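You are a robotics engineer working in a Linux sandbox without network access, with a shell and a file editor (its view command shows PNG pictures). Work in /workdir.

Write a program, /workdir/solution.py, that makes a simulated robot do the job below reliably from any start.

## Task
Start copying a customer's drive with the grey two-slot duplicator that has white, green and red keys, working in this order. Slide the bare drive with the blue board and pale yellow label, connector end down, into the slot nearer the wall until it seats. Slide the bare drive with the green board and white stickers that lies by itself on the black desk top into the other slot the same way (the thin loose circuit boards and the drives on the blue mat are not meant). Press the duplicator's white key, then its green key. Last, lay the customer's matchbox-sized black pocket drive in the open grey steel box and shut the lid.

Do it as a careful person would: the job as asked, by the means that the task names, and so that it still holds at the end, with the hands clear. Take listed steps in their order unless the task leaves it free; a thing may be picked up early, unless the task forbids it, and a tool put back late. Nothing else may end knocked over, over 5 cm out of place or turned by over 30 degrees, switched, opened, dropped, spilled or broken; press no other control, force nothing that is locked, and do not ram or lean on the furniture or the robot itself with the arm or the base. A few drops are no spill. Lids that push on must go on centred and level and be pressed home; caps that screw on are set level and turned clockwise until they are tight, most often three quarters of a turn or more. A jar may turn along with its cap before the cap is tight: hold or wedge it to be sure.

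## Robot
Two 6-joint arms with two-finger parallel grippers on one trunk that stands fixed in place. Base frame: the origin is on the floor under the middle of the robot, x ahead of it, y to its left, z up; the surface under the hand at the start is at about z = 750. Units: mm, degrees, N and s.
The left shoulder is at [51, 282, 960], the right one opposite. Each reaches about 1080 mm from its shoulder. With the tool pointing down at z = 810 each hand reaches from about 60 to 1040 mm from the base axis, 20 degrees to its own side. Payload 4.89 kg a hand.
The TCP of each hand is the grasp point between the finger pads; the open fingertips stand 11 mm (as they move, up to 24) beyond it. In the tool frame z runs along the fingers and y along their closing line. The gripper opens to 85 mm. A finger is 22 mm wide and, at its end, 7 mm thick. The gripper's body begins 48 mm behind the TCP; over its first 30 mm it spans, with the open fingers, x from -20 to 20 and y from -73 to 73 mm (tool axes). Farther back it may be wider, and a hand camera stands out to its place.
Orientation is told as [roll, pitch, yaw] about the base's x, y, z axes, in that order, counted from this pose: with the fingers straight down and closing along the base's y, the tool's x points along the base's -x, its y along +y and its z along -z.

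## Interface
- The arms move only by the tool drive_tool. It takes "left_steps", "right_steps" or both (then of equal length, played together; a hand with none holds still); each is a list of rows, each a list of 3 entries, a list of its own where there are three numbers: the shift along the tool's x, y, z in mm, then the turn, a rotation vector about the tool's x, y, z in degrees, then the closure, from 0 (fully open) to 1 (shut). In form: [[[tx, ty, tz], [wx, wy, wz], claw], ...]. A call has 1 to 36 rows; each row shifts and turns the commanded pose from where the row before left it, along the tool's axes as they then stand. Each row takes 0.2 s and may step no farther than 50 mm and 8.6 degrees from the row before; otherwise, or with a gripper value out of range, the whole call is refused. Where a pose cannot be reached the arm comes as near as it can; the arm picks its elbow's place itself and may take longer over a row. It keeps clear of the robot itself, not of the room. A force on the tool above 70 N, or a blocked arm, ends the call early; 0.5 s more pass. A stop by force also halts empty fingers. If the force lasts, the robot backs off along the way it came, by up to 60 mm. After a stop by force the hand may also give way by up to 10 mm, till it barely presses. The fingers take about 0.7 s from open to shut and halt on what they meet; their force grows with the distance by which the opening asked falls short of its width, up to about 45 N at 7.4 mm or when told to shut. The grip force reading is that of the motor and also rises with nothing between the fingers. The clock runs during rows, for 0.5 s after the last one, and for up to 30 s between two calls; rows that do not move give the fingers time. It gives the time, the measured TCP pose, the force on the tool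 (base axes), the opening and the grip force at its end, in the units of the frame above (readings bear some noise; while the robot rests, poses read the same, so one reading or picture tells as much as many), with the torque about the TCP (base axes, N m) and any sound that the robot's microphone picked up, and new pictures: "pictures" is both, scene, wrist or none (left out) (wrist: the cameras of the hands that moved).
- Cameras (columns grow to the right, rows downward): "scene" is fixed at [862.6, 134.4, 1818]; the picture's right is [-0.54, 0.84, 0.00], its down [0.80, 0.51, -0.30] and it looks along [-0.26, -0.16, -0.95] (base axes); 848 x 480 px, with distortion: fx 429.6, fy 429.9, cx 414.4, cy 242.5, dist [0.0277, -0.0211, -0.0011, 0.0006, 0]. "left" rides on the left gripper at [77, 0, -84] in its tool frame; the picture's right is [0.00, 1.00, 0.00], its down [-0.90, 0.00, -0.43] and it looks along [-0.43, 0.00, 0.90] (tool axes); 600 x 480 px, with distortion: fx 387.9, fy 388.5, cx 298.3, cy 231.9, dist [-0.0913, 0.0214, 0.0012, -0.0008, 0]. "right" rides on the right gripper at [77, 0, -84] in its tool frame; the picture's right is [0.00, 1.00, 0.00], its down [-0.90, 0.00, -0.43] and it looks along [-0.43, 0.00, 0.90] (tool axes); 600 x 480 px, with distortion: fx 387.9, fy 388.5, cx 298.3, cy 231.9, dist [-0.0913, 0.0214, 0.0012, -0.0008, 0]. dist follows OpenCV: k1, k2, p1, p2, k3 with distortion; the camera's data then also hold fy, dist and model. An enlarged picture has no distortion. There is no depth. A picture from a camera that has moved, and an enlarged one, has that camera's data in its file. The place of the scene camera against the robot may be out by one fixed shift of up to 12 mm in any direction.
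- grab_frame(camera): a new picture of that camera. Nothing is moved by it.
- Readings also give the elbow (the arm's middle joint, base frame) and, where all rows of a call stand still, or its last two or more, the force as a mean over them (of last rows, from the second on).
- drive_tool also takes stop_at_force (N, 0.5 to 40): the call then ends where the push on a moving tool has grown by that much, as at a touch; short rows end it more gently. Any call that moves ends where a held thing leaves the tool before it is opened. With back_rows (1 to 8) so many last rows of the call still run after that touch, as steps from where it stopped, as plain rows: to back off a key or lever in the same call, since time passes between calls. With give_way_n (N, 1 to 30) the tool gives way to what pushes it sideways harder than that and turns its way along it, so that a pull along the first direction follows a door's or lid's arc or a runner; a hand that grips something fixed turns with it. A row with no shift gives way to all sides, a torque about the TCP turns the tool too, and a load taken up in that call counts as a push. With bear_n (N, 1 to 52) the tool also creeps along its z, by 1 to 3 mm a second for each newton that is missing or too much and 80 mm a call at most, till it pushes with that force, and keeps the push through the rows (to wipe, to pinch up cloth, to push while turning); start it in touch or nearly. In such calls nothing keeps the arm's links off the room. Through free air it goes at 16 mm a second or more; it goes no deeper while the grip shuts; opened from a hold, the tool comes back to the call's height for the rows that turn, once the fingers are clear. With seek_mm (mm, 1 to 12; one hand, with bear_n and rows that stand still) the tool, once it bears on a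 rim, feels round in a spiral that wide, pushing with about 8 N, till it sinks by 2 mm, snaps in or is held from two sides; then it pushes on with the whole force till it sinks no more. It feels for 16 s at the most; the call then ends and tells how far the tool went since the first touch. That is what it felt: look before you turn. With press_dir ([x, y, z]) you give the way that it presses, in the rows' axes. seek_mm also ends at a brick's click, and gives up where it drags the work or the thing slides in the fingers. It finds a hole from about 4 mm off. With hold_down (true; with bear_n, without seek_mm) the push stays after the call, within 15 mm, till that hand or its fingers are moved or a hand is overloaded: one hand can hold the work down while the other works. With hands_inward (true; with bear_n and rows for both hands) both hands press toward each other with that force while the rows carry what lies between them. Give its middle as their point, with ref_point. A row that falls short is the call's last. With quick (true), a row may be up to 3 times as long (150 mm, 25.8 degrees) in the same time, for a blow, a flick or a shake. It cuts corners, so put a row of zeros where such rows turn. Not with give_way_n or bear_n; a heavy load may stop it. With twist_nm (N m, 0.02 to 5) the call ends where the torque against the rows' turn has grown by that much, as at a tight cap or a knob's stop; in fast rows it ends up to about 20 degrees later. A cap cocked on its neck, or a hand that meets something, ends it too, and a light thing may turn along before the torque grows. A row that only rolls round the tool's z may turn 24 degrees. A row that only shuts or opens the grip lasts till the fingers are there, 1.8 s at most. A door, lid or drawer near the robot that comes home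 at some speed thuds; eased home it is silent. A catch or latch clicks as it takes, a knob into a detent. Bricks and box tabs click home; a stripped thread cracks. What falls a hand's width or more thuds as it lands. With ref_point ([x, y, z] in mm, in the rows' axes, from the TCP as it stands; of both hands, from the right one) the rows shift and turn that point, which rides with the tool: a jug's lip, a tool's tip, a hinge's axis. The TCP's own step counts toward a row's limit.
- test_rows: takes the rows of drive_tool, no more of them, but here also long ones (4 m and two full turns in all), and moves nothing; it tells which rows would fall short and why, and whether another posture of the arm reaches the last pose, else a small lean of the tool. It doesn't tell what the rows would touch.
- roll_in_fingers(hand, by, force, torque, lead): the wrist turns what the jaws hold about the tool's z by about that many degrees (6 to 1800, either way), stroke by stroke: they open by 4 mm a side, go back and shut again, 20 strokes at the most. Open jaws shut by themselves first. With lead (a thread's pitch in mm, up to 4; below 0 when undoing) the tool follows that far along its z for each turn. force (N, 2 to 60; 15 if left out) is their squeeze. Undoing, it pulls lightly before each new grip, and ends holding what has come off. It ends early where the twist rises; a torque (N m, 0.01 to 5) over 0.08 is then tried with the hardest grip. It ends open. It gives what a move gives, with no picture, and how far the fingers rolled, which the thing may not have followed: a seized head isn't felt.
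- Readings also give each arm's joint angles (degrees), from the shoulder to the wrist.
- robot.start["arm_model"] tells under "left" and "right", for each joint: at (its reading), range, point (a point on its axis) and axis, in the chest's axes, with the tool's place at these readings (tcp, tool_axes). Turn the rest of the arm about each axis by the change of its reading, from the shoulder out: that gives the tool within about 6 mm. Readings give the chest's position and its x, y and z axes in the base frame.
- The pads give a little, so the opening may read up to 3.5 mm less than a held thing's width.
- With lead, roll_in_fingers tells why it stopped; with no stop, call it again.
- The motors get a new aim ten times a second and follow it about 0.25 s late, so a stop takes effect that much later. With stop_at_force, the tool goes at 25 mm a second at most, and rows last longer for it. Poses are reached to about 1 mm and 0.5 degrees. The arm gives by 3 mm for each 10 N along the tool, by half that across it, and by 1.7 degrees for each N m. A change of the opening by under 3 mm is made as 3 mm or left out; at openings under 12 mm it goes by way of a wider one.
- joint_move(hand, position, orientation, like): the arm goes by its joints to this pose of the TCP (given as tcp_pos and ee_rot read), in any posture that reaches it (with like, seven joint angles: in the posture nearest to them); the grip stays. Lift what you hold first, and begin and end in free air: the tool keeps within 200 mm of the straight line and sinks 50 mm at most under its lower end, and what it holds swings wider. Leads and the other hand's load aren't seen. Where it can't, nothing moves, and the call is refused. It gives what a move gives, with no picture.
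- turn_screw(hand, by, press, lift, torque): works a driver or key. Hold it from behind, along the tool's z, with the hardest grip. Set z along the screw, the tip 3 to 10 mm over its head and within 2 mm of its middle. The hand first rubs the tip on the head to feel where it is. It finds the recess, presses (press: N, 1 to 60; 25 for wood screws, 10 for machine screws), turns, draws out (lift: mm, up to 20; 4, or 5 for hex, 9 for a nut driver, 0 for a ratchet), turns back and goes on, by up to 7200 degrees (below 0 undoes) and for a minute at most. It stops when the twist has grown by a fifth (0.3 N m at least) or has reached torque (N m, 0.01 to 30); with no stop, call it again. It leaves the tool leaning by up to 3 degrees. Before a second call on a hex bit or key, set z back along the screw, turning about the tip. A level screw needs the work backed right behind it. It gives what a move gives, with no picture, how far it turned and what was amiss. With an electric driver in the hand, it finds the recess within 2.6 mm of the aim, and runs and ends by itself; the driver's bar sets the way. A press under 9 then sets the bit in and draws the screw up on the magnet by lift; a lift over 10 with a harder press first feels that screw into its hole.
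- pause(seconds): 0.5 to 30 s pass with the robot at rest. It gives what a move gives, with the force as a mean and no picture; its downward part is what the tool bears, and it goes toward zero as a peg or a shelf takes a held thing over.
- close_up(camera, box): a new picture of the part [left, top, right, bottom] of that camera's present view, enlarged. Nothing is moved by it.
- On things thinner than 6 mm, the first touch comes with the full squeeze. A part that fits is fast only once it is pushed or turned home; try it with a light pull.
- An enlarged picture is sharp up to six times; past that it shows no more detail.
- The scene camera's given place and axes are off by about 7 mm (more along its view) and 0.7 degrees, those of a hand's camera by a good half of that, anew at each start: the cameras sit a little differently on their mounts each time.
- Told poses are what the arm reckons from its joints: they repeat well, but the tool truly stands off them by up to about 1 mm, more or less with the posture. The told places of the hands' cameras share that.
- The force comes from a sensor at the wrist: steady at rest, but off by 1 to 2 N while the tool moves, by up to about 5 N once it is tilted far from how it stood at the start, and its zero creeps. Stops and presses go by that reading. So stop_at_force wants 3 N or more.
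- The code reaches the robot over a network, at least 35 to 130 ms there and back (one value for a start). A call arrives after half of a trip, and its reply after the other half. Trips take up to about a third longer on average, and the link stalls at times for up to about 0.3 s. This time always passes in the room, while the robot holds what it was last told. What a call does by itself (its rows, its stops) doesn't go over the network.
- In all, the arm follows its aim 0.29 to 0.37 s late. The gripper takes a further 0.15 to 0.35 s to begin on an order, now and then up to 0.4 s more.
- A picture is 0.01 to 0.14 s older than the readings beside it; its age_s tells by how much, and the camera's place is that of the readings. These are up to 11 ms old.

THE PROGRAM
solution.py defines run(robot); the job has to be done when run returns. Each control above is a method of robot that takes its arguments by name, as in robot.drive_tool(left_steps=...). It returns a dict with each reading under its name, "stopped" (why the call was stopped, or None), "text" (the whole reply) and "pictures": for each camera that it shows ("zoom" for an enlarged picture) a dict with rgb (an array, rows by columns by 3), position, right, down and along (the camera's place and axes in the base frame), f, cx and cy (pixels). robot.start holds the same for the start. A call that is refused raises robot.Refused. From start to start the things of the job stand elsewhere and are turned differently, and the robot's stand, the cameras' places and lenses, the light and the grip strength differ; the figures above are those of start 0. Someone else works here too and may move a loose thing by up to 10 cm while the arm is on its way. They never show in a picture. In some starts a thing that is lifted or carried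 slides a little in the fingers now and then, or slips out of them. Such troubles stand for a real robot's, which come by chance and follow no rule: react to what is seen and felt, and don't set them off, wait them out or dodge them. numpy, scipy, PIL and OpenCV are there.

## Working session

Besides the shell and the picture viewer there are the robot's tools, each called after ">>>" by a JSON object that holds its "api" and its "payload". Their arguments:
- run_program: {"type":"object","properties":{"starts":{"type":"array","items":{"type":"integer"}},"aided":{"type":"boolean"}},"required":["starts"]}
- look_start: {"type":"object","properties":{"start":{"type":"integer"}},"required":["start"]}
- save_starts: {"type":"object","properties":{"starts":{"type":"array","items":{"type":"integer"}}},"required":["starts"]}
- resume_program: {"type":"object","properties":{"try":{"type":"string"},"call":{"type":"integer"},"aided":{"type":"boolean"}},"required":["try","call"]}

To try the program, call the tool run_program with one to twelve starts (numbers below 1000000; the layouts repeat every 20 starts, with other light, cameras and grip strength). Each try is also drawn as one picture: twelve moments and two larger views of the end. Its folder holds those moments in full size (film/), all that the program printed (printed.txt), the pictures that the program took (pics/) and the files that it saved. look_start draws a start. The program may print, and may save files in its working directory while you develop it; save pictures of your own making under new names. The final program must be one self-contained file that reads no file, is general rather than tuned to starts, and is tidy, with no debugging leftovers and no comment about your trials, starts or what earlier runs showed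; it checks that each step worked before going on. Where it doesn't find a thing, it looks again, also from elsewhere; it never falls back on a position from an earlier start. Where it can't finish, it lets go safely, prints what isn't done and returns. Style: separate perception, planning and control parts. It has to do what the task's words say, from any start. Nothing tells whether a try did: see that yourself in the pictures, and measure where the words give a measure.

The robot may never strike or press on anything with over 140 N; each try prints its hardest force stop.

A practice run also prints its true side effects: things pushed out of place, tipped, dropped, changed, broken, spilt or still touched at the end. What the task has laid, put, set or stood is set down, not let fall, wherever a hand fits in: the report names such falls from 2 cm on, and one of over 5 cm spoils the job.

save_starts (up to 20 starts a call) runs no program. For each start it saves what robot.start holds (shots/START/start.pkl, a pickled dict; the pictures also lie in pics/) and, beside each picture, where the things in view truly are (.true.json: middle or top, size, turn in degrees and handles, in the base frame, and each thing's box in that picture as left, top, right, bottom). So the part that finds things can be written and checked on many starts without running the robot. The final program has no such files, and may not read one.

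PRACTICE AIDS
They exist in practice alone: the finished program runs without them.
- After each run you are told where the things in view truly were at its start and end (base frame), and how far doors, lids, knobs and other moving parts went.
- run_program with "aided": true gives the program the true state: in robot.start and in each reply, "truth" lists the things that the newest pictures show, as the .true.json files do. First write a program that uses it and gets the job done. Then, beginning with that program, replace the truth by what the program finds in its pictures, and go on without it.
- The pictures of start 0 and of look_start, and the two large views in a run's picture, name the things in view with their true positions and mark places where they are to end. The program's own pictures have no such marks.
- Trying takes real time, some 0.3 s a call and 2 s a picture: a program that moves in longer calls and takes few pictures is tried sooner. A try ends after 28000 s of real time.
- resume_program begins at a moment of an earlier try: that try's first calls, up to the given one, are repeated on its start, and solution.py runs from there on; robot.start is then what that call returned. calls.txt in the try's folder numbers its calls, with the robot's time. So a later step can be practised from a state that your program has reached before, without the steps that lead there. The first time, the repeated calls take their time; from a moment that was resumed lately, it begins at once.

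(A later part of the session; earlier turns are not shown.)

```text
Setback while trying to seat the blue drive in the far slot: the left hand has no way to its goal
Setback while trying to seat the blue drive in the far slot: the left hand has no way to its goal
Not done: seat the blue drive in the far slot; seat the green drive in the near slot; press the white key; press the green key; change hands; lay the pocket drive in the box; shut the lid

start 306: the program ran to its end; ended at 400 s after 229 calls; force stops 0; side effects: none; picture: runs/037_start306/film.png
truly, at the start (base frame, mm): old customer drive middle [850.0, 50.0, 755.0], turned 90.0 degrees; duplicator's source bay top [1048.0, 50.0, 772.0], turned -90.0 degrees; new blank drive middle [690.0, 90.0, 755.0], turned 90.0 degrees; duplicator's target bay top [1014.0, 50.0, 772.0], turned -90.0 degrees; duplicator power key middle [985.0, 94.0, 809.0], slid to -0.0 (shut 0.0, open 2.0); duplicator clone key middle [985.0, 50.0, 809.0], slid to -0.0 (shut 0.0, open 2.0); small pocket drive middle [854.0, -140.0, 755.0], turned -90.0 degrees; steel drive box top [396.0, -124.0, 753.0], turned -36.0 degrees; steel box lid middle [449.0, -53.0, 854.0], turned to 110.0 degrees (shut 0.0, open 110.0); box lock screw middle [460.0, -46.0, 898.0], turned to -0.0 degrees (shut 0.0, open 90.0); black adapter plug middle [545.0, 244.0, 754.0], turned -160.0 degrees; marker pen middle [525.0, 90.0, 759.0], turned -84.0 degrees; black rubber bumper middle [620.0, 180.0, 753.0], turned -60.0 degrees; black rubber bumper middle [632.0, 158.0, 753.0], turned 10.0 degrees; free grey cable end middle [677.0, 245.0, 753.0], turned 172.0 degrees; second grey cable end middle [712.0, 245.0, 753.0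], turned -170.0 degrees
truly, at the end (base frame, mm): old customer drive middle [1047.0, 50.0, 822.0], turned -90.0 degrees; duplicator's source bay top [1048.0, 50.0, 772.0], turned -90.0 degrees; new blank drive middle [1014.0, 50.0, 822.0], turned -89.0 degrees; duplicator's target bay top [1014.0, 50.0, 772.0], turned -90.0 degrees; duplicator power key middle [985.0, 94.0, 809.0], slid to -0.0 (shut 0.0, open 2.0); duplicator clone key middle [985.0, 50.0, 809.0], slid to -0.0 (shut 0.0, open 2.0); steel drive box top [397.0, -124.0, 753.0], turned -36.0 degrees; steel box lid middle [390.0, -133.0, 786.0], turned to -0.0 degrees (shut 0.0, open 110.0); kitchen scale tare button middle [533.0, -399.0, 769.0], slid to -0.0 (shut 0.0, open 2.0); mouse main button middle [624.0, 446.0, 787.0], slid to -0.0 (shut 0.0, open 1.0); mouse menu button middle [625.0, 422.0, 787.0], slid to -0.0 (shut 0.0, open 1.0); keyboard right arrow key middle [564.0, 528.0, 771.0], slid to -0.0 (shut 0.0, open 3.0); black wireless mouse middle [599.0, 432.0, 772.0], turned -86.0 degrees; keyboard down arrow key middle [564.0, 547.0, 771.0], slid to -0.0 (shut 0.0, open 3.0); keyboard page down key middle [583.0, 528.0, 772.0], slid to -0.0 (shut 0.0, open 3.0); keyboard up arrow key middle [583.0, 547.0, 772.0], slid to -0.0 (shut 0.0, open 3.0)
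truly, parts that move: duplicator power key slides from 0 (shut) to 2 (open) mm: -0 at the start, -0 to 1.8 on the way, -0 at the end; duplicator clone key slides from 0 (shut) to 2 (open) mm: -0 at the start, -0 to 1.8 on the way, -0 at the end; steel box lid turns from 0 (shut) to 110 (open) degrees: 110 at the start, -0 to 110 on the way, -0 at the end; box lock screw turns from 0 (shut) to 90 (open) degrees: -0 at the start, -0 to -0 on the way, 0 at the end; kitchen scale tare button slides from 0 (shut) to 2 (open) mm: -0 at the start, -0 to -0 on the way, -0 at the end; mouse main button slides from 0 (shut) to 1 (open) mm: -0 at the start, -0 to -0 on the way, -0 at the end; mouse menu button slides from 0 (shut) to 1 (open) mm: -0 at the start, -0 to -0 on the way, -0 at the end; keyboard right arrow key slides from 0 (shut) to 3 (open) mm: -0 at the start, -0 to -0 on the way, -0 at the end
All steps are done.

start 307: the program ran to its end; ended at 522 s after 302 calls; force stops 0; side effects: none; picture: runs/037_start307/film.png
truly, at the start (base frame, mm): old customer drive middle [850.0, 50.0, 755.0], turned 90.0 degrees; duplicator's source bay top [1009.0, 50.0, 772.0], turned -93.0 degrees; new blank drive middle [690.0, 90.0, 755.0], turned 90.0 degrees; duplicator's target bay top [975.0, 52.0, 772.0], turned -93.0 degrees; duplicator power key middle [948.0, 98.0, 809.0], slid to -0.0 (shut 0.0, open 2.0); duplicator clone key middle [946.0, 54.0, 809.0], slid to -0.0 (shut 0.0, open 2.0); small pocket drive middle [854.0, -140.0, 755.0], turned -90.0 degrees; steel drive box top [356.0, -58.0, 753.0], turned -155.0 degrees; steel box lid middle [394.0, -138.0, 854.0], turned to 110.0 degrees (shut 0.0, open 110.0); box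 lock screw middle [395.0, -152.0, 898.0], turned to -0.0 degrees (shut 0.0, open 90.0); kitchen scale middle [625.0, -355.0, 759.0], turned -97.0 degrees; kitchen scale tare button middle [533.0, -399.0, 769.0], slid to -0.0 (shut 0.0, open 2.0); white screw pot middle [750.0, -235.0, 770.0], turned -90.0 degrees; folded blue wiping cloth middle [590.0, -135.0, 753.0], its own corners [[503.0, -71.0, 751.0], [503.0, -78.0, 753.0], [507.0, -76.0, 754.0], [511.0, -73.0, 756.0]], 27% lying open; black adapter plug middle [545.0, 244.0, 754.0], turned -160.0 degrees; black rubber bumper middle [620.0, 180.0, 753.0], turned -60.0 degrees
truly, at the end (base frame, mm): old customer drive middle [1011.0, 50.0, 822.0], turned -93.0 degrees; duplicator's source bay top [1009.0, 50.0, 772.0], turned -93.0 degrees; new blank drive middle [975.0, 52.0, 822.0], turned -93.0 degrees; duplicator's target bay top [975.0, 52.0, 772.0], turned -93.0 degrees; duplicator power key middle [948.0, 98.0, 809.0], slid to -0.0 (shut 0.0, open 2.0); duplicator clone key middle [946.0, 54.0, 809.0], slid to -0.0 (shut 0.0, open 2.0); small pocket drive middle [377.0, -75.0, 757.0], turned -87.0 degrees; steel drive box top [356.0, -58.0, 753.0], turned -155.0 degrees; steel box lid middle [352.0, -49.0, 786.0], turned to -0.0 degrees (shut 0.0, open 110.0); kitchen scale tare button middle [533.0, -399.0, 769.0], slid to -0.0 (shut 0.0, open 2.0); mouse main button middle [624.0, 446.0, 787.0], slid to -0.0 (shut 0.0, open 1.0); mouse menu button middle [625.0, 422.0, 787.0], slid to -0.0 (shut 0.0, open 1.0); keyboard right arrow key middle [564.0, 528.0, 771.0], slid to -0.0 (shut 0.0, open 3.0); black wireless mouse middle [599.0, 432.0, 772.0], turned -86.0 degrees; mouse wheel middle [627.0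, 434.0, 783.0], turned to 0.0 degrees (shut 0.0, open 360.0); keyboard down arrow key middle [564.0, 547.0, 771.0], slid to -0.0 (shut 0.0, open 3.0)
truly, parts that move: duplicator power key slides from 0 (shut) to 2 (open) mm: -0 at the start, -0 to 1.7 on the way, -0 at the end; duplicator clone key slides from 0 (shut) to 2 (open) mm: -0 at the start, -0 to 1.7 on the way, -0 at the end; steel box lid turns from 0 (shut) to 110 (open) degrees: 110 at the start, -0 to 110 on the way, -0 at the end; box lock screw turns from 0 (shut) to 90 (open) degrees: -0 at the start, -0 to -0 on the way, 0 at the end; kitchen scale tare button slides from 0 (shut) to 2 (open) mm: -0 at the start, -0 to -0 on the way, -0 at the end; mouse main button slides from 0 (shut) to 1 (open) mm: -0 at the start, -0 to -0 on the way, -0 at the end; mouse menu button slides from 0 (shut) to 1 (open) mm: -0 at the start, -0 to -0 on the way, -0 at the end; keyboard right arrow key slides from 0 (shut) to 3 (open) mm: -0 at the start, -0 to -0 on the way, -0 at the end
Setback while trying to seat the blue drive in the far slot: the blue drive slipped out of the fingers
Setback while trying to seat the blue drive in the far slot: the blue drive slipped out of the fingers
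All steps are done.

start 309: the program ran to its end; ended at 423 s after 235 calls; force stops 0; side effects: none; picture: runs/037_start309/film.png
truly, at the start (base frame, mm): old customer drive middle [850.0, 50.0, 755.0], turned 90.0 degrees; duplicator's source bay top [1041.0, 50.0, 772.0], turned -84.0 degrees; new blank drive middle [690.0, 90.0, 755.0], turned 90.0 degrees; duplicator's target bay top [1007.0, 46.0, 772.0], turned -84.0 degrees; duplicator power key middle [974.0, 87.0, 809.0], slid to -0.0 (shut 0.0, open 2.0); duplicator clone key middle [978.0, 43.0, 809.0], slid to -0.0 (shut 0.0, open 2.0); small pocket drive middle [854.0, -140.0, 755.0], turned -90.0 degrees; steel drive box top [388.0, 9.0, 753.0], turned -138.0 degrees; steel box lid middle [447.0, -57.0, 854.0], turned to 110.0 degrees (shut 0.0, open 110.0); box lock screw middle [452.0, -69.0, 898.0], turned to -0.0 degrees (shut 0.0, open 90.0); black adapter plug middle [545.0, 244.0, 754.0], turned -160.0 degrees; black rubber bumper middle [620.0, 180.0, 753.0], turned -60.0 degrees; black rubber bumper middle [632.0, 158.0, 753.0], turned 10.0 degrees; free grey cable end middle [677.0, 245.0, 753.0], turned 172.0 degrees; mouse menu button middle [625.0, 422.0, 787.0], slid to -0.0 (shut 0.0, open 1.0); marker pen middle [525.0, 90.0, 759.0], turned -84.0 degrees
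truly, at the end (base frame, mm): old customer drive middle [1040.0, 50.0, 822.0], turned -84.0 degrees; duplicator's source bay top [1041.0, 50.0, 772.0], turned -84.0 degrees; new blank drive middle [1007.0, 46.0, 822.0], turned -84.0 degrees; duplicator power key middle [974.0, 87.0, 809.0], slid to -0.0 (shut 0.0, open 2.0); duplicator clone key middle [978.0, 43.0, 809.0], slid to -0.0 (shut 0.0, open 2.0); steel drive box top [388.0, 9.0, 753.0], turned -138.0 degrees; steel box lid middle [381.0, 16.0, 786.0], turned to -0.0 degrees (shut 0.0, open 110.0); kitchen scale tare button middle [533.0, -399.0, 769.0], slid to -0.0 (shut 0.0, open 2.0); mouse main button middle [624.0, 446.0, 787.0], slid to -0.0 (shut 0.0, open 1.0); mouse menu button middle [625.0, 422.0, 787.0], slid to -0.0 (shut 0.0, open 1.0); keyboard right arrow key middle [564.0, 528.0, 771.0], slid to -0.0 (shut 0.0, open 3.0); black wireless mouse middle [599.0, 432.0, 772.0], turned -86.0 degrees; keyboard down arrow key middle [564.0, 547.0, 771.0], slid to -0.0 (shut 0.0, open 3.0); keyboard page down key middle [583.0, 528.0, 772.0], slid to -0.0 (shut 0.0, open 3.0); keyboard up arrow key middle [583.0, 547.0, 772.0], slid to -0.0 (shut 0.0, open 3.0); keyboard left arrow key middle [564.0, 567.0, 771.0], slid to -0.0 (shut 0.0, open 3.0)
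truly, parts that move: duplicator power key slides from 0 (shut) to 2 (open) mm: -0 at the start, -0 to 1.7 on the way, -0 at the end; duplicator clone key slides from 0 (shut) to 2 (open) mm: -0 at the start, -0 to 1.6 on the way, -0 at the end; steel box lid turns from 0 (shut) to 110 (open) degrees: 110 at the start, -0 to 110 on the way, -0 at the end; box lock screw turns from 0 (shut) to 90 (open) degrees: -0 at the start, -0 to -0 on the way, 0 at the end; mouse menu button slides from 0 (shut) to 1 (open) mm: -0 at the start, -0 to -0 on the way, -0 at the end; kitchen scale tare button slides from 0 (shut) to 2 (open) mm: -0 at the start, -0 to -0 on the way, -0 at the end; mouse main button slides from 0 (shut) to 1 (open) mm: -0 at the start, -0 to -0 on the way, -0 at the end; keyboard right arrow key slides from 0 (shut) to 3 (open) mm: -0 at the start, -0 to -0 on the way, -0 at the end
Setback while trying to lay the pocket drive in the box: the pocket drive is not to be seen where it was
All steps are done.

start 311: the program ran to its end; ended at 699 s after 386 calls; force stops 0; side effects: none; picture: runs/037_start311/film.png
truly, at the start (base frame, mm): old customer drive middle [850.0, 0.0, 755.0], turned 90.0 degrees; duplicator's source bay top [1029.0, -13.0, 772.0], turned -95.0 degrees; new blank drive middle [690.0, 40.0, 755.0], turned 90.0 degrees; duplicator's target bay top [995.0, -10.0, 772.0], turned -95.0 degrees; duplicator power key middle [970.0, 37.0, 809.0], slid to -0.0 (shut 0.0, open 2.0); duplicator clone key middle [966.0, -7.0, 809.0], slid to -0.0 (shut 0.0, open 2.0); small pocket drive middle [854.0, -190.0, 755.0], turned -90.0 degrees; steel drive box top [336.0, -131.0, 753.0], turned -122.0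 degrees; steel box lid middle [411.0, -177.0, 854.0], turned to 110.0 degrees (shut 0.0, open 110.0); folded blue wiping cloth middle [590.0, -185.0, 753.0], its own corners [[503.0, -121.0, 751.0], [503.0, -128.0, 753.0], [507.0, -126.0, 754.0], [511.0, -123.0, 756.0]], 27% lying open; monitor power button middle [807.0, 361.0, 971.0], slid to -0.0 (shut 0.0, open 1.0); kitchen scale middle [625.0, -405.0, 759.0], turned -97.0 degrees; white screw pot middle [750.0, -285.0, 770.0], turned -90.0 degrees; kitchen scale tare button middle [533.0, -449.0, 769.0], slid to -0.0 (shut 0.0, open 2.0); black adapter plug middle [545.0, 194.0, 754.0], turned -160.0 degrees; job card middle [745.0, -100.0, 750.0], turned -6.0 degrees
truly, at the end (base frame, mm): old customer drive middle [839.0, 14.0, 755.0], turned 85.0 degrees; duplicator's source bay top [1029.0, -13.0, 772.0], turned -95.0 degrees; new blank drive middle [690.0, 40.0, 755.0], turned 90.0 degrees; duplicator's target bay top [995.0, -10.0, 772.0], turned -95.0 degrees; duplicator power key middle [970.0, 37.0, 809.0], slid to -0.0 (shut 0.0, open 2.0); duplicator clone key middle [966.0, -7.0, 809.0], slid to -0.0 (shut 0.0, open 2.0); small pocket drive middle [854.0, -190.0, 755.0], turned -90.0 degrees; steel drive box top [336.0, -131.0, 753.0], turned -122.0 degrees; steel box lid middle [411.0, -177.0, 854.0], turned to 110.0 degrees (shut 0.0, open 110.0); box lock screw middle [420.0, -188.0, 898.0], turned to -0.0 degrees (shut 0.0, open 90.0); kitchen scale tare button middle [533.0, -449.0, 769.0], slid to -0.0 (shut 0.0, open 2.0); keyboard right arrow key middle [564.0, 478.0, 771.0], slid to -0.0 (shut 0.0, open 3.0); keyboard down arrow key middle [564.0, 497.0, 771.0], slid to -0.0 (shut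 0.0, open 3.0); keyboard page down key middle [583.0, 478.0, 772.0], slid to -0.0 (shut 0.0, open 3.0); keyboard left arrow key middle [564.0, 517.0, 771.0], slid to -0.0 (shut 0.0, open 3.0); mouse main button middle [624.0, 396.0, 787.0], slid to -0.0 (shut 0.0, open 1.0)
truly, parts that move: duplicator power key slides from 0 (shut) to 2 (open) mm: -0 at the start, -0 to -0 on the way, -0 at the end; duplicator clone key slides from 0 (shut) to 2 (open) mm: -0 at the start, -0 to -0 on the way, -0 at the end; steel box lid turns from 0 (shut) to 110 (open) degrees: 110 at the start, 110 to 110 on the way, 110 at the end; monitor power button slides from 0 (shut) to 1 (open) mm: -0 at the start, -0 to -0 on the way, -0 at the end; kitchen scale tare button slides from 0 (shut) to 2 (open) mm: -0 at the start, -0 to -0 on the way, -0 at the end; keyboard right arrow key slides from 0 (shut) to 3 (open) mm: -0 at the start, -0 to -0 on the way, -0 at the end; keyboard down arrow key slides from 0 (shut) to 3 (open) mm: -0 at the start, -0 to -0 on the way, -0 at the end; keyboard page down key slides from 0 (shut) to 3 (open) mm: -0 at the start, -0 to -0 on the way, -0 at the end
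Setback while trying to seat the blue drive in the far slot: the left hand has no way to its goal
Setback while trying to seat the blue drive in the far slot: the duplicator is no longer where it was
Setback while trying to seat the blue drive in the far slot: the duplicator is no longer where it was
Setback while trying to seat the blue drive in the far slot: the duplicator is no longer where it was
Setback while trying to seat the blue drive in the far slot: the duplicator is no longer where it was
Setback while trying to seat the blue drive in the far slot: the duplicator is no longer where it was
Setback while trying to seat the blue drive in the far slot: the duplicator is no longer where it was
Setback while trying to seat the blue drive in the far slot: the duplicator is no longer where it was
Not done: seat the blue drive in the far slot; seat the green drive in the near slot; press the white key; press the green key; change hands; lay the pocket drive in the box; shut the lid

start 313: the program ran to its end; ended at 405 s after 220 calls; force stops 0; side effects: none; picture: runs/037_start313/film.png
truly, at the start (base frame, mm): old customer drive middle [850.0, 100.0, 755.0], turned 90.0 degrees; duplicator's source bay top [1048.0, 100.0, 772.0], turned -90.0 degrees; new blank drive middle [690.0, 140.0, 755.0], turned 90.0 degrees; duplicator's target bay top [1014.0, 100.0, 772.0], turned -90.0 degrees; duplicator power key middle [985.0, 144.0, 809.0], slid to -0.0 (shut 0.0, open 2.0); duplicator clone key middle [985.0, 100.0, 809.0], slid to -0.0 (shut 0.0, open 2.0); small pocket drive middle [854.0, -90.0, 755.0], turned -90.0 degrees; steel drive box top [414.0, 21.0, 753.0], turned -101.0 degrees; steel box lid middle [501.0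, 4.0, 854.0], turned to 110.0 degrees (shut 0.0, open 110.0); box lock screw middle [512.0, -3.0, 898.0], turned to -0.0 degrees (shut 0.0, open 90.0); black adapter plug middle [545.0, 294.0, 754.0], turned -160.0 degrees; monitor power button middle [807.0, 461.0, 971.0], slid to -0.0 (shut 0.0, open 1.0); marker pen middle [525.0, 140.0, 759.0], turned -84.0 degrees; folded blue wiping cloth middle [590.0, -85.0, 753.0], its own corners [[503.0, -21.0, 751.0], [503.0, -28.0, 753.0], [507.0, -26.0, 754.0], [511.0, -23.0, 756.0]], 27% lying open; black rubber bumper middle [620.0, 230.0, 753.0], turned -60.0 degrees; mouse menu button middle [625.0, 472.0, 787.0], slid to -0.0 (shut 0.0, open 1.0)
truly, at the end (base frame, mm): old customer drive middle [1047.0, 99.0, 822.0], turned -90.0 degrees; duplicator's source bay top [1048.0, 100.0, 772.0], turned -90.0 degrees; new blank drive middle [1014.0, 100.0, 822.0], turned -90.0 degrees; duplicator's target bay top [1014.0, 100.0, 772.0], turned -90.0 degrees; duplicator power key middle [985.0, 144.0, 809.0], slid to -0.0 (shut 0.0, open 2.0); duplicator clone key middle [985.0, 100.0, 809.0], slid to -0.0 (shut 0.0, open 2.0); steel drive box top [414.0, 21.0, 753.0], turned -101.0 degrees; steel box lid middle [404.0, 23.0, 786.0], turned to -0.0 degrees (shut 0.0, open 110.0); kitchen scale tare button middle [533.0, -349.0, 769.0], slid to -0.0 (shut 0.0, open 2.0); mouse menu button middle [625.0, 472.0, 787.0], slid to -0.0 (shut 0.0, open 1.0); mouse main button middle [624.0, 496.0, 787.0], slid to -0.0 (shut 0.0, open 1.0); black wireless mouse middle [599.0, 482.0, 772.0], turned -86.0 degrees; black adapter plug middle [545.0, 294.0, 754.0], turned -160.0 degrees; keyboard right arrow key middle [564.0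, 579.0, 771.0], slid to -0.0 (shut 0.0, open 3.0); keyboard page down key middle [583.0, 578.0, 772.0], slid to -0.0 (shut 0.0, open 3.0); keyboard down arrow key middle [564.0, 598.0, 771.0], slid to -0.0 (shut 0.0, open 3.0)
truly, parts that move: duplicator power key slides from 0 (shut) to 2 (open) mm: -0 at the start, -0 to 1.7 on the way, -0 at the end; duplicator clone key slides from 0 (shut) to 2 (open) mm: -0 at the start, -0 to 1.8 on the way, -0 at the end; steel box lid turns from 0 (shut) to 110 (open) degrees: 110 at the start, -0 to 110 on the way, -0 at the end; box lock screw turns from 0 (shut) to 90 (open) degrees: -0 at the start, -0 to -0 on the way, 0 at the end; monitor power button slides from 0 (shut) to 1 (open) mm: -0 at the start, -0 to -0 on the way, -0 at the end; mouse menu button slides from 0 (shut) to 1 (open) mm: -0 at the start, -0 to -0 on the way, -0 at the end; kitchen scale tare button slides from 0 (shut) to 2 (open) mm: -0 at the start, -0 to -0 on the way, -0 at the end; mouse main button slides from 0 (shut) to 1 (open) mm: -0 at the start, -0 to -0 on the way, -0 at the end
All steps are done.

start 318: the program ran to its end; ended at 440 s after 239 calls; force stops 0; side effects: none; picture: runs/037_start318/film.png
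truly, at the start (base frame, mm): old customer drive middle [850.0, 100.0, 755.0], turned 90.0 degrees; duplicator's source bay top [1048.0, 100.0, 772.0], turned -90.0 degrees; new blank drive middle [690.0, 140.0, 755.0], turned 90.0 degrees; duplicator's target bay top [1014.0, 100.0, 772.0], turned -90.0 degrees; duplicator power key middle [985.0, 144.0, 809.0], slid to -0.0 (shut 0.0, open 2.0); duplicator clone key middle [985.0, 100.0, 809.0], slid to -0.0 (shut 0.0, open 2.0); small pocket drive middle [854.0, -90.0, 755.0], turned -90.0 degrees; steel drive box top [385.0, -64.0, 753.0], turned -12.0 degrees; steel box lid middle [403.0, 22.0, 854.0], turned to 110.0 degrees (shut 0.0, open 110.0); box lock screw middle [410.0, 34.0, 898.0], turned to -0.0 degrees (shut 0.0, open 90.0); marker pen middle [525.0, 140.0, 759.0], turned -84.0 degrees; black adapter plug middle [545.0, 294.0, 754.0], turned -160.0 degrees; black rubber bumper middle [620.0, 230.0, 753.0], turned -60.0 degrees; black rubber bumper middle [632.0, 208.0, 753.0], turned 10.0 degrees; kitchen scale middle [625.0, -305.0, 759.0], turned -97.0 degrees; folded blue wiping cloth middle [590.0, -85.0, 753.0], its own corners [[503.0, -21.0, 751.0], [503.0, -28.0, 753.0], [507.0, -26.0, 754.0], [511.0, -23.0, 756.0]], 27% lying open
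truly, at the end (base frame, mm): old customer drive middle [1046.0, 100.0, 822.0], turned -90.0 degrees; new blank drive middle [1013.0, 99.0, 822.0], turned -90.0 degrees; duplicator's target bay top [1014.0, 100.0, 772.0], turned -90.0 degrees; duplicator power key middle [985.0, 144.0, 809.0], slid to -0.0 (shut 0.0, open 2.0); duplicator clone key middle [985.0, 100.0, 809.0], slid to -0.0 (shut 0.0, open 2.0); steel drive box top [385.0, -64.0, 753.0], turned -12.0 degrees; steel box lid middle [383.0, -74.0, 786.0], turned to -0.0 degrees (shut 0.0, open 110.0); kitchen scale tare button middle [533.0, -349.0, 769.0], slid to -0.0 (shut 0.0, open 2.0); mouse menu button middle [625.0, 472.0, 787.0], slid to -0.0 (shut 0.0, open 1.0); mouse main button middle [624.0, 496.0, 787.0], slid to -0.0 (shut 0.0, open 1.0); black wireless mouse middle [599.0, 482.0, 772.0], turned -86.0 degrees; black adapter plug middle [545.0, 294.0, 754.0], turned -160.0 degrees; keyboard right arrow key middle [564.0, 578.0, 771.0], slid to -0.0 (shut 0.0, open 3.0); keyboard page down key middle [583.0, 578.0, 772.0], slid to -0.0 (shut 0.0, open 3.0); keyboard down arrow key middle [564.0, 597.0, 771.0], slid to -0.0 (shut 0.0, open 3.0); keyboard page up key middle [602.0, 578.0, 774.0], slid to -0.0 (shut 0.0, open 3.0)
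truly, parts that move: duplicator power key slides from 0 (shut) to 2 (open) mm: -0 at the start, -0 to 1.7 on the way, -0 at the end; duplicator clone key slides from 0 (shut) to 2 (open) mm: -0 at the start, -0 to 1.6 on the way, -0 at the end; steel box lid turns from 0 (shut) to 110 (open) degrees: 110 at the start, -0 to 110 on the way, -0 at the end; box lock screw turns from 0 (shut) to 90 (open) degrees: -0 at the start, -0 to -0 on the way, 0 at the end; kitchen scale tare button slides from 0 (shut) to 2 (open) mm: -0 at the start, -0 to -0 on the way, -0 at the end; mouse menu button slides from 0 (shut) to 1 (open) mm: -0 at the start, -0 to -0 on the way, -0 at the end; mouse main button slides from 0 (shut) to 1 (open) mm: -0 at the start, -0 to -0 on the way, -0 at the end; mouse wheel turns from 0 (shut) to 360 (open) degrees: 0 at the start, 0 to 0 on the way, 0 at the end
Setback while trying to seat the blue drive in the far slot: the blue drive is not to be seen where it was
All steps are done.

start 319: the program ran to its end; ended at 548 s after 325 calls; force stops 0; side effects: none; picture: runs/037_start319/film.png
truly, at the start (base frame, mm): old customer drive middle [850.0, 150.0, 755.0], turned 90.0 degrees; duplicator's source bay top [1048.0, 150.0, 772.0], turned -90.0 degrees; new blank drive middle [690.0, 190.0, 755.0], turned 90.0 degrees; duplicator's target bay top [1014.0, 150.0, 772.0], turned -90.0 degrees; duplicator power key middle [985.0, 194.0, 809.0], slid to -0.0 (shut 0.0, open 2.0); duplicator clone key middle [985.0, 150.0, 809.0], slid to -0.0 (shut 0.0, open 2.0); small pocket drive middle [854.0, -40.0, 755.0], turned -90.0 degrees; steel drive box top [381.0, -156.0, 753.0], turned -64.0 degrees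; steel box lid middle [460.0, -117.0, 854.0], turned to 110.0 degrees (shut 0.0, open 110.0); box lock screw middle [474.0, -115.0, 898.0], turned to -0.0 degrees (shut 0.0, open 90.0); kitchen scale middle [625.0, -255.0, 759.0], turned -97.0 degrees; kitchen scale tare button middle [533.0, -299.0, 769.0], slid to -0.0 (shut 0.0, open 2.0); folded blue wiping cloth middle [590.0, -35.0, 753.0], its own corners [[503.0, 29.0, 751.0], [503.0, 22.0, 753.0], [507.0, 24.0, 754.0], [511.0, 27.0, 756.0]], 27% lying open; white screw pot middle [750.0, -135.0, 770.0], turned -90.0 degrees; steel drive box middle [375.0, -159.0, 767.0], turned -64.0 degrees; marker pen middle [525.0, 190.0, 759.0], turned -84.0 degrees
truly, at the end (base frame, mm): old customer drive middle [1048.0, 149.0, 822.0], turned -90.0 degrees; duplicator's source bay top [1048.0, 150.0, 772.0], turned -90.0 degrees; new blank drive middle [1013.0, 151.0, 822.0], turned -90.0 degrees; duplicator's target bay top [1014.0, 150.0, 772.0], turned -90.0 degrees; duplicator power key middle [985.0, 194.0, 809.0], slid to -0.0 (shut 0.0, open 2.0); duplicator clone key middle [985.0, 150.0, 809.0], slid to -0.0 (shut 0.0, open 2.0); small pocket drive middle [380.0, -159.0, 757.0], turned -90.0 degrees; steel drive box top [381.0, -156.0, 753.0], turned -64.0 degrees; steel box lid middle [372.0, -161.0, 786.0], turned to -0.0 degrees (shut 0.0, open 110.0); kitchen scale tare button middle [533.0, -299.0, 769.0], slid to -0.0 (shut 0.0, open 2.0); black adapter plug middle [545.0, 344.0, 754.0], turned -160.0 degrees; black wireless mouse middle [599.0, 532.0, 772.0], turned -86.0 degrees; box lock screw middle [333.0, -185.0, 783.0], turned to 0.0 degrees (shut 0.0, open 90.0); marker pen middle [525.0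, 190.0, 759.0], turned -84.0 degrees; kitchen scale middle [625.0, -255.0, 759.0], turned -97.0 degrees; steel drive box middle [375.0, -159.0, 767.0], turned -64.0 degrees
truly, parts that move: duplicator power key slides from 0 (shut) to 2 (open) mm: -0 at the start, -0 to 1.7 on the way, -0 at the end; duplicator clone key slides from 0 (shut) to 2 (open) mm: -0 at the start, -0 to 1.7 on the way, -0 at the end; steel box lid turns from 0 (shut) to 110 (open) degrees: 110 at the start, -0 to 110 on the way, -0 at the end; box lock screw turns from 0 (shut) to 90 (open) degrees: -0 at the start, -0 to -0 on the way, 0 at the end; kitchen scale tare button slides from 0 (shut) to 2 (open) mm: -0 at the start, -0 to -0 on the way, -0 at the end; mouse menu button slides from 0 (shut) to 1 (open) mm: -0 at the start, -0 to -0 on the way, -0 at the end; mouse main button slides from 0 (shut) to 1 (open) mm: -0 at the start, -0 to -0 on the way, -0 at the end; mouse wheel turns from 0 (shut) to 360 (open) degrees: 0 at the start, 0 to 0 on the way, 0 at the end
Setback while trying to seat the blue drive in the far slot: the blue drive slipped out of the fingers
Setback while trying to seat the green drive in the near slot: the green drive slipped out of the fingers
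All steps are done.
```

```bash
cd /workdir && wc -l src/*.py && grep -E "PRINT|DROP|STOP" runs/037_start311/log.txt | head -60
```

```text
   84 src/a_head.py
  101 src/b_cam.py
  306 src/c_shape.py
  167 src/d_see.py
  352 src/e_plan.py
  273 src/f_hand.py
  421 src/g_job.py
  101 src/z_dev.py
 1805 total
#42 t109 l feel<touch_down<grip n18 [840.9  -0.2 766. ] [   0.2   35.3 -179.8] F [ 0.7 -0.5  0.9] gap 81.6 0.1 STOP in row 13 (left hand): the force on the tool changed
PRINT Setback while trying to seat the blue drive in the far slot: the left hand has no way to its goal
#52 t119 l feel<put_back<free_hands n11 [838.9  -0.6 770.6] [   0.2   35.3 -179.8] F [ 0.3 -0.9  0.4] gap 69.5 26.2 STOP in row 11 (left hand): the force on the tool changed
#73 t156 l feel<touch_down<grip n19 [841.2  -0.3 766.2] [  -0.1   35.4 -179.8] F [ 0.6 -0.8  1. ] gap 81.2 0.2 STOP in row 13 (left hand): the force on the tool changed
PRINT Setback while trying to seat the blue drive in the far slot: the duplicator is no longer where it was
#87 t191 l feel<free_hands n13 [833.7  -2.8 773.4] [  0.8  12.3 -69.2] F [-0.6  0.  -0.1] gap 69.5 26.7 STOP in row 11 (left hand): the force on the tool changed
#134 t227 l feel<touch_down<grip n19 [832.7   2.  762.4] [  0.    0.  -69.5] F [-0.2  0.2  1.5] gap 81.2 0.1 STOP in row 13 (left hand): the force on the tool changed
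#143 t245 l feel<touch_down<set_down n26 [838.   11.7 767.4] [  0.1   0.1 175.3] F [0.  0.  0.4] gap 69.5 27.0 STOP in row 19 (left hand): the force on the tool changed
#159 t263 l feel<touch_down<grip n19 [829.   12.2 766.1] [  0.1  35.  175.4] F [ 0.3 -0.6  1.1] gap 81.2 0.2 STOP in row 13 (left hand): the force on the tool changed
PRINT Setback while trying to seat the blue drive in the far slot: the duplicator is no longer where it was
#172 t300 l feel<put_back<free_hands n11 [827.2  12.2 771.1] [ -0.5  35.3 174.8] F [-0.5 -0.3  0.7] gap 69.5 26.8 STOP in row 11 (left hand): the force on the tool changed
#198 t337 l feel<touch_down<grip n19 [829.1  12.4 766.1] [  0.   35.1 175. ] F [ 0.5 -0.7  0.5] gap 81.2 0.3 STOP in row 14 (left hand): the force on the tool changed
PRINT Setback while trying to seat the blue drive in the far slot: the duplicator is no longer where it was
#237 t411 l feel<touch_down<grip n18 [828.9  12.3 766.1] [  0.   35.3 175.1] F [ 0.3 -0.5  0.7] gap 81.2 0.6 STOP in row 13 (left hand): the force on the tool changed
#250 t436 l feel<enter_slot<load_drive n14 [1012.    -2.9  868.2] [ -0.2 -55.7  -4.7] F [ 0.6 -1.4  0.6] gap 69.5 26.3 STOP in row 8 (left hand): the force on the tool changed 
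PRINT Setback while trying to seat the blue drive in the far slot: the duplicator is no longer where it was
#255 t457 l feel<put_back<free_hands n12 [827.   12.5 770.9] [ -0.1  35.  175.1] F [ 0.3 -0.3  1. ] gap 69.5 26.9 STOP in row 12 (left hand): the force on the tool changed
#281 t494 l feel<touch_down<grip n18 [829.5  11.8 766.1] [  0.   34.7 174.9] F [ 0.6 -0.8  0.9] gap 81.2 0.2 STOP in row 13 (left hand): the force on the tool changed
PRINT Setback while trying to seat the blue drive in the far slot: the duplicator is no longer where it was
#294 t531 l feel<put_back<free_hands n11 [827.7  12.9 770.9] [ -0.1  35.2 174.8] F [0.1 0.  1.1] gap 69.5 26.8 STOP in row 11 (left hand): the force on the tool changed
#320 t568 l feel<touch_down<grip n19 [829.2  12.7 766.1] [  0.   34.6 174.7] F [ 0.  -1.1  0.6] gap 81.2 0.5 STOP in row 13 (left hand): the force on the tool changed
PRINT Setback while trying to seat the blue drive in the far slot: the duplicator is no longer where it was
#333 t604 l feel<put_back<free_hands n11 [828.1  13.5 770.7] [  0.1  35.3 174.6] F [-0.2 -0.6  1. ] gap 69.5 26.9 STOP in row 11 (left hand): the force on the tool changed
#359 t641 l feel<touch_down<grip n19 [830.3  13.4 766.1] [  0.   35.  174.3] F [ 0.  -0.8  0.6] gap 81.2 0.1 STOP in row 13 (left hand): the force on the tool changed
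#372 t666 l feel<enter_slot<load_drive n15 [1013.1   -2.8  868. ] [ -0.4 -55.1  -4.7] F [ 1.1 -0.7  0.8] gap 69.5 26.9 STOP in row 9 (left hand): the force on the tool changed 
PRINT Setback while trying to seat the blue drive in the far slot: the duplicator is no longer where it was
#377 t687 l feel<put_back<free_hands n12 [828.   14.5 770.6] [  0.1  35.3 175. ] F [-0.1 -0.2  1. ] gap 69.5 26.6 STOP in row 12 (left hand): the force on the tool changed
PRINT Not done: seat the blue drive in the far slot; seat the green drive in the near slot; press the white key; press the green key; change hands; lay the pocket drive in the box; shut the lid
```

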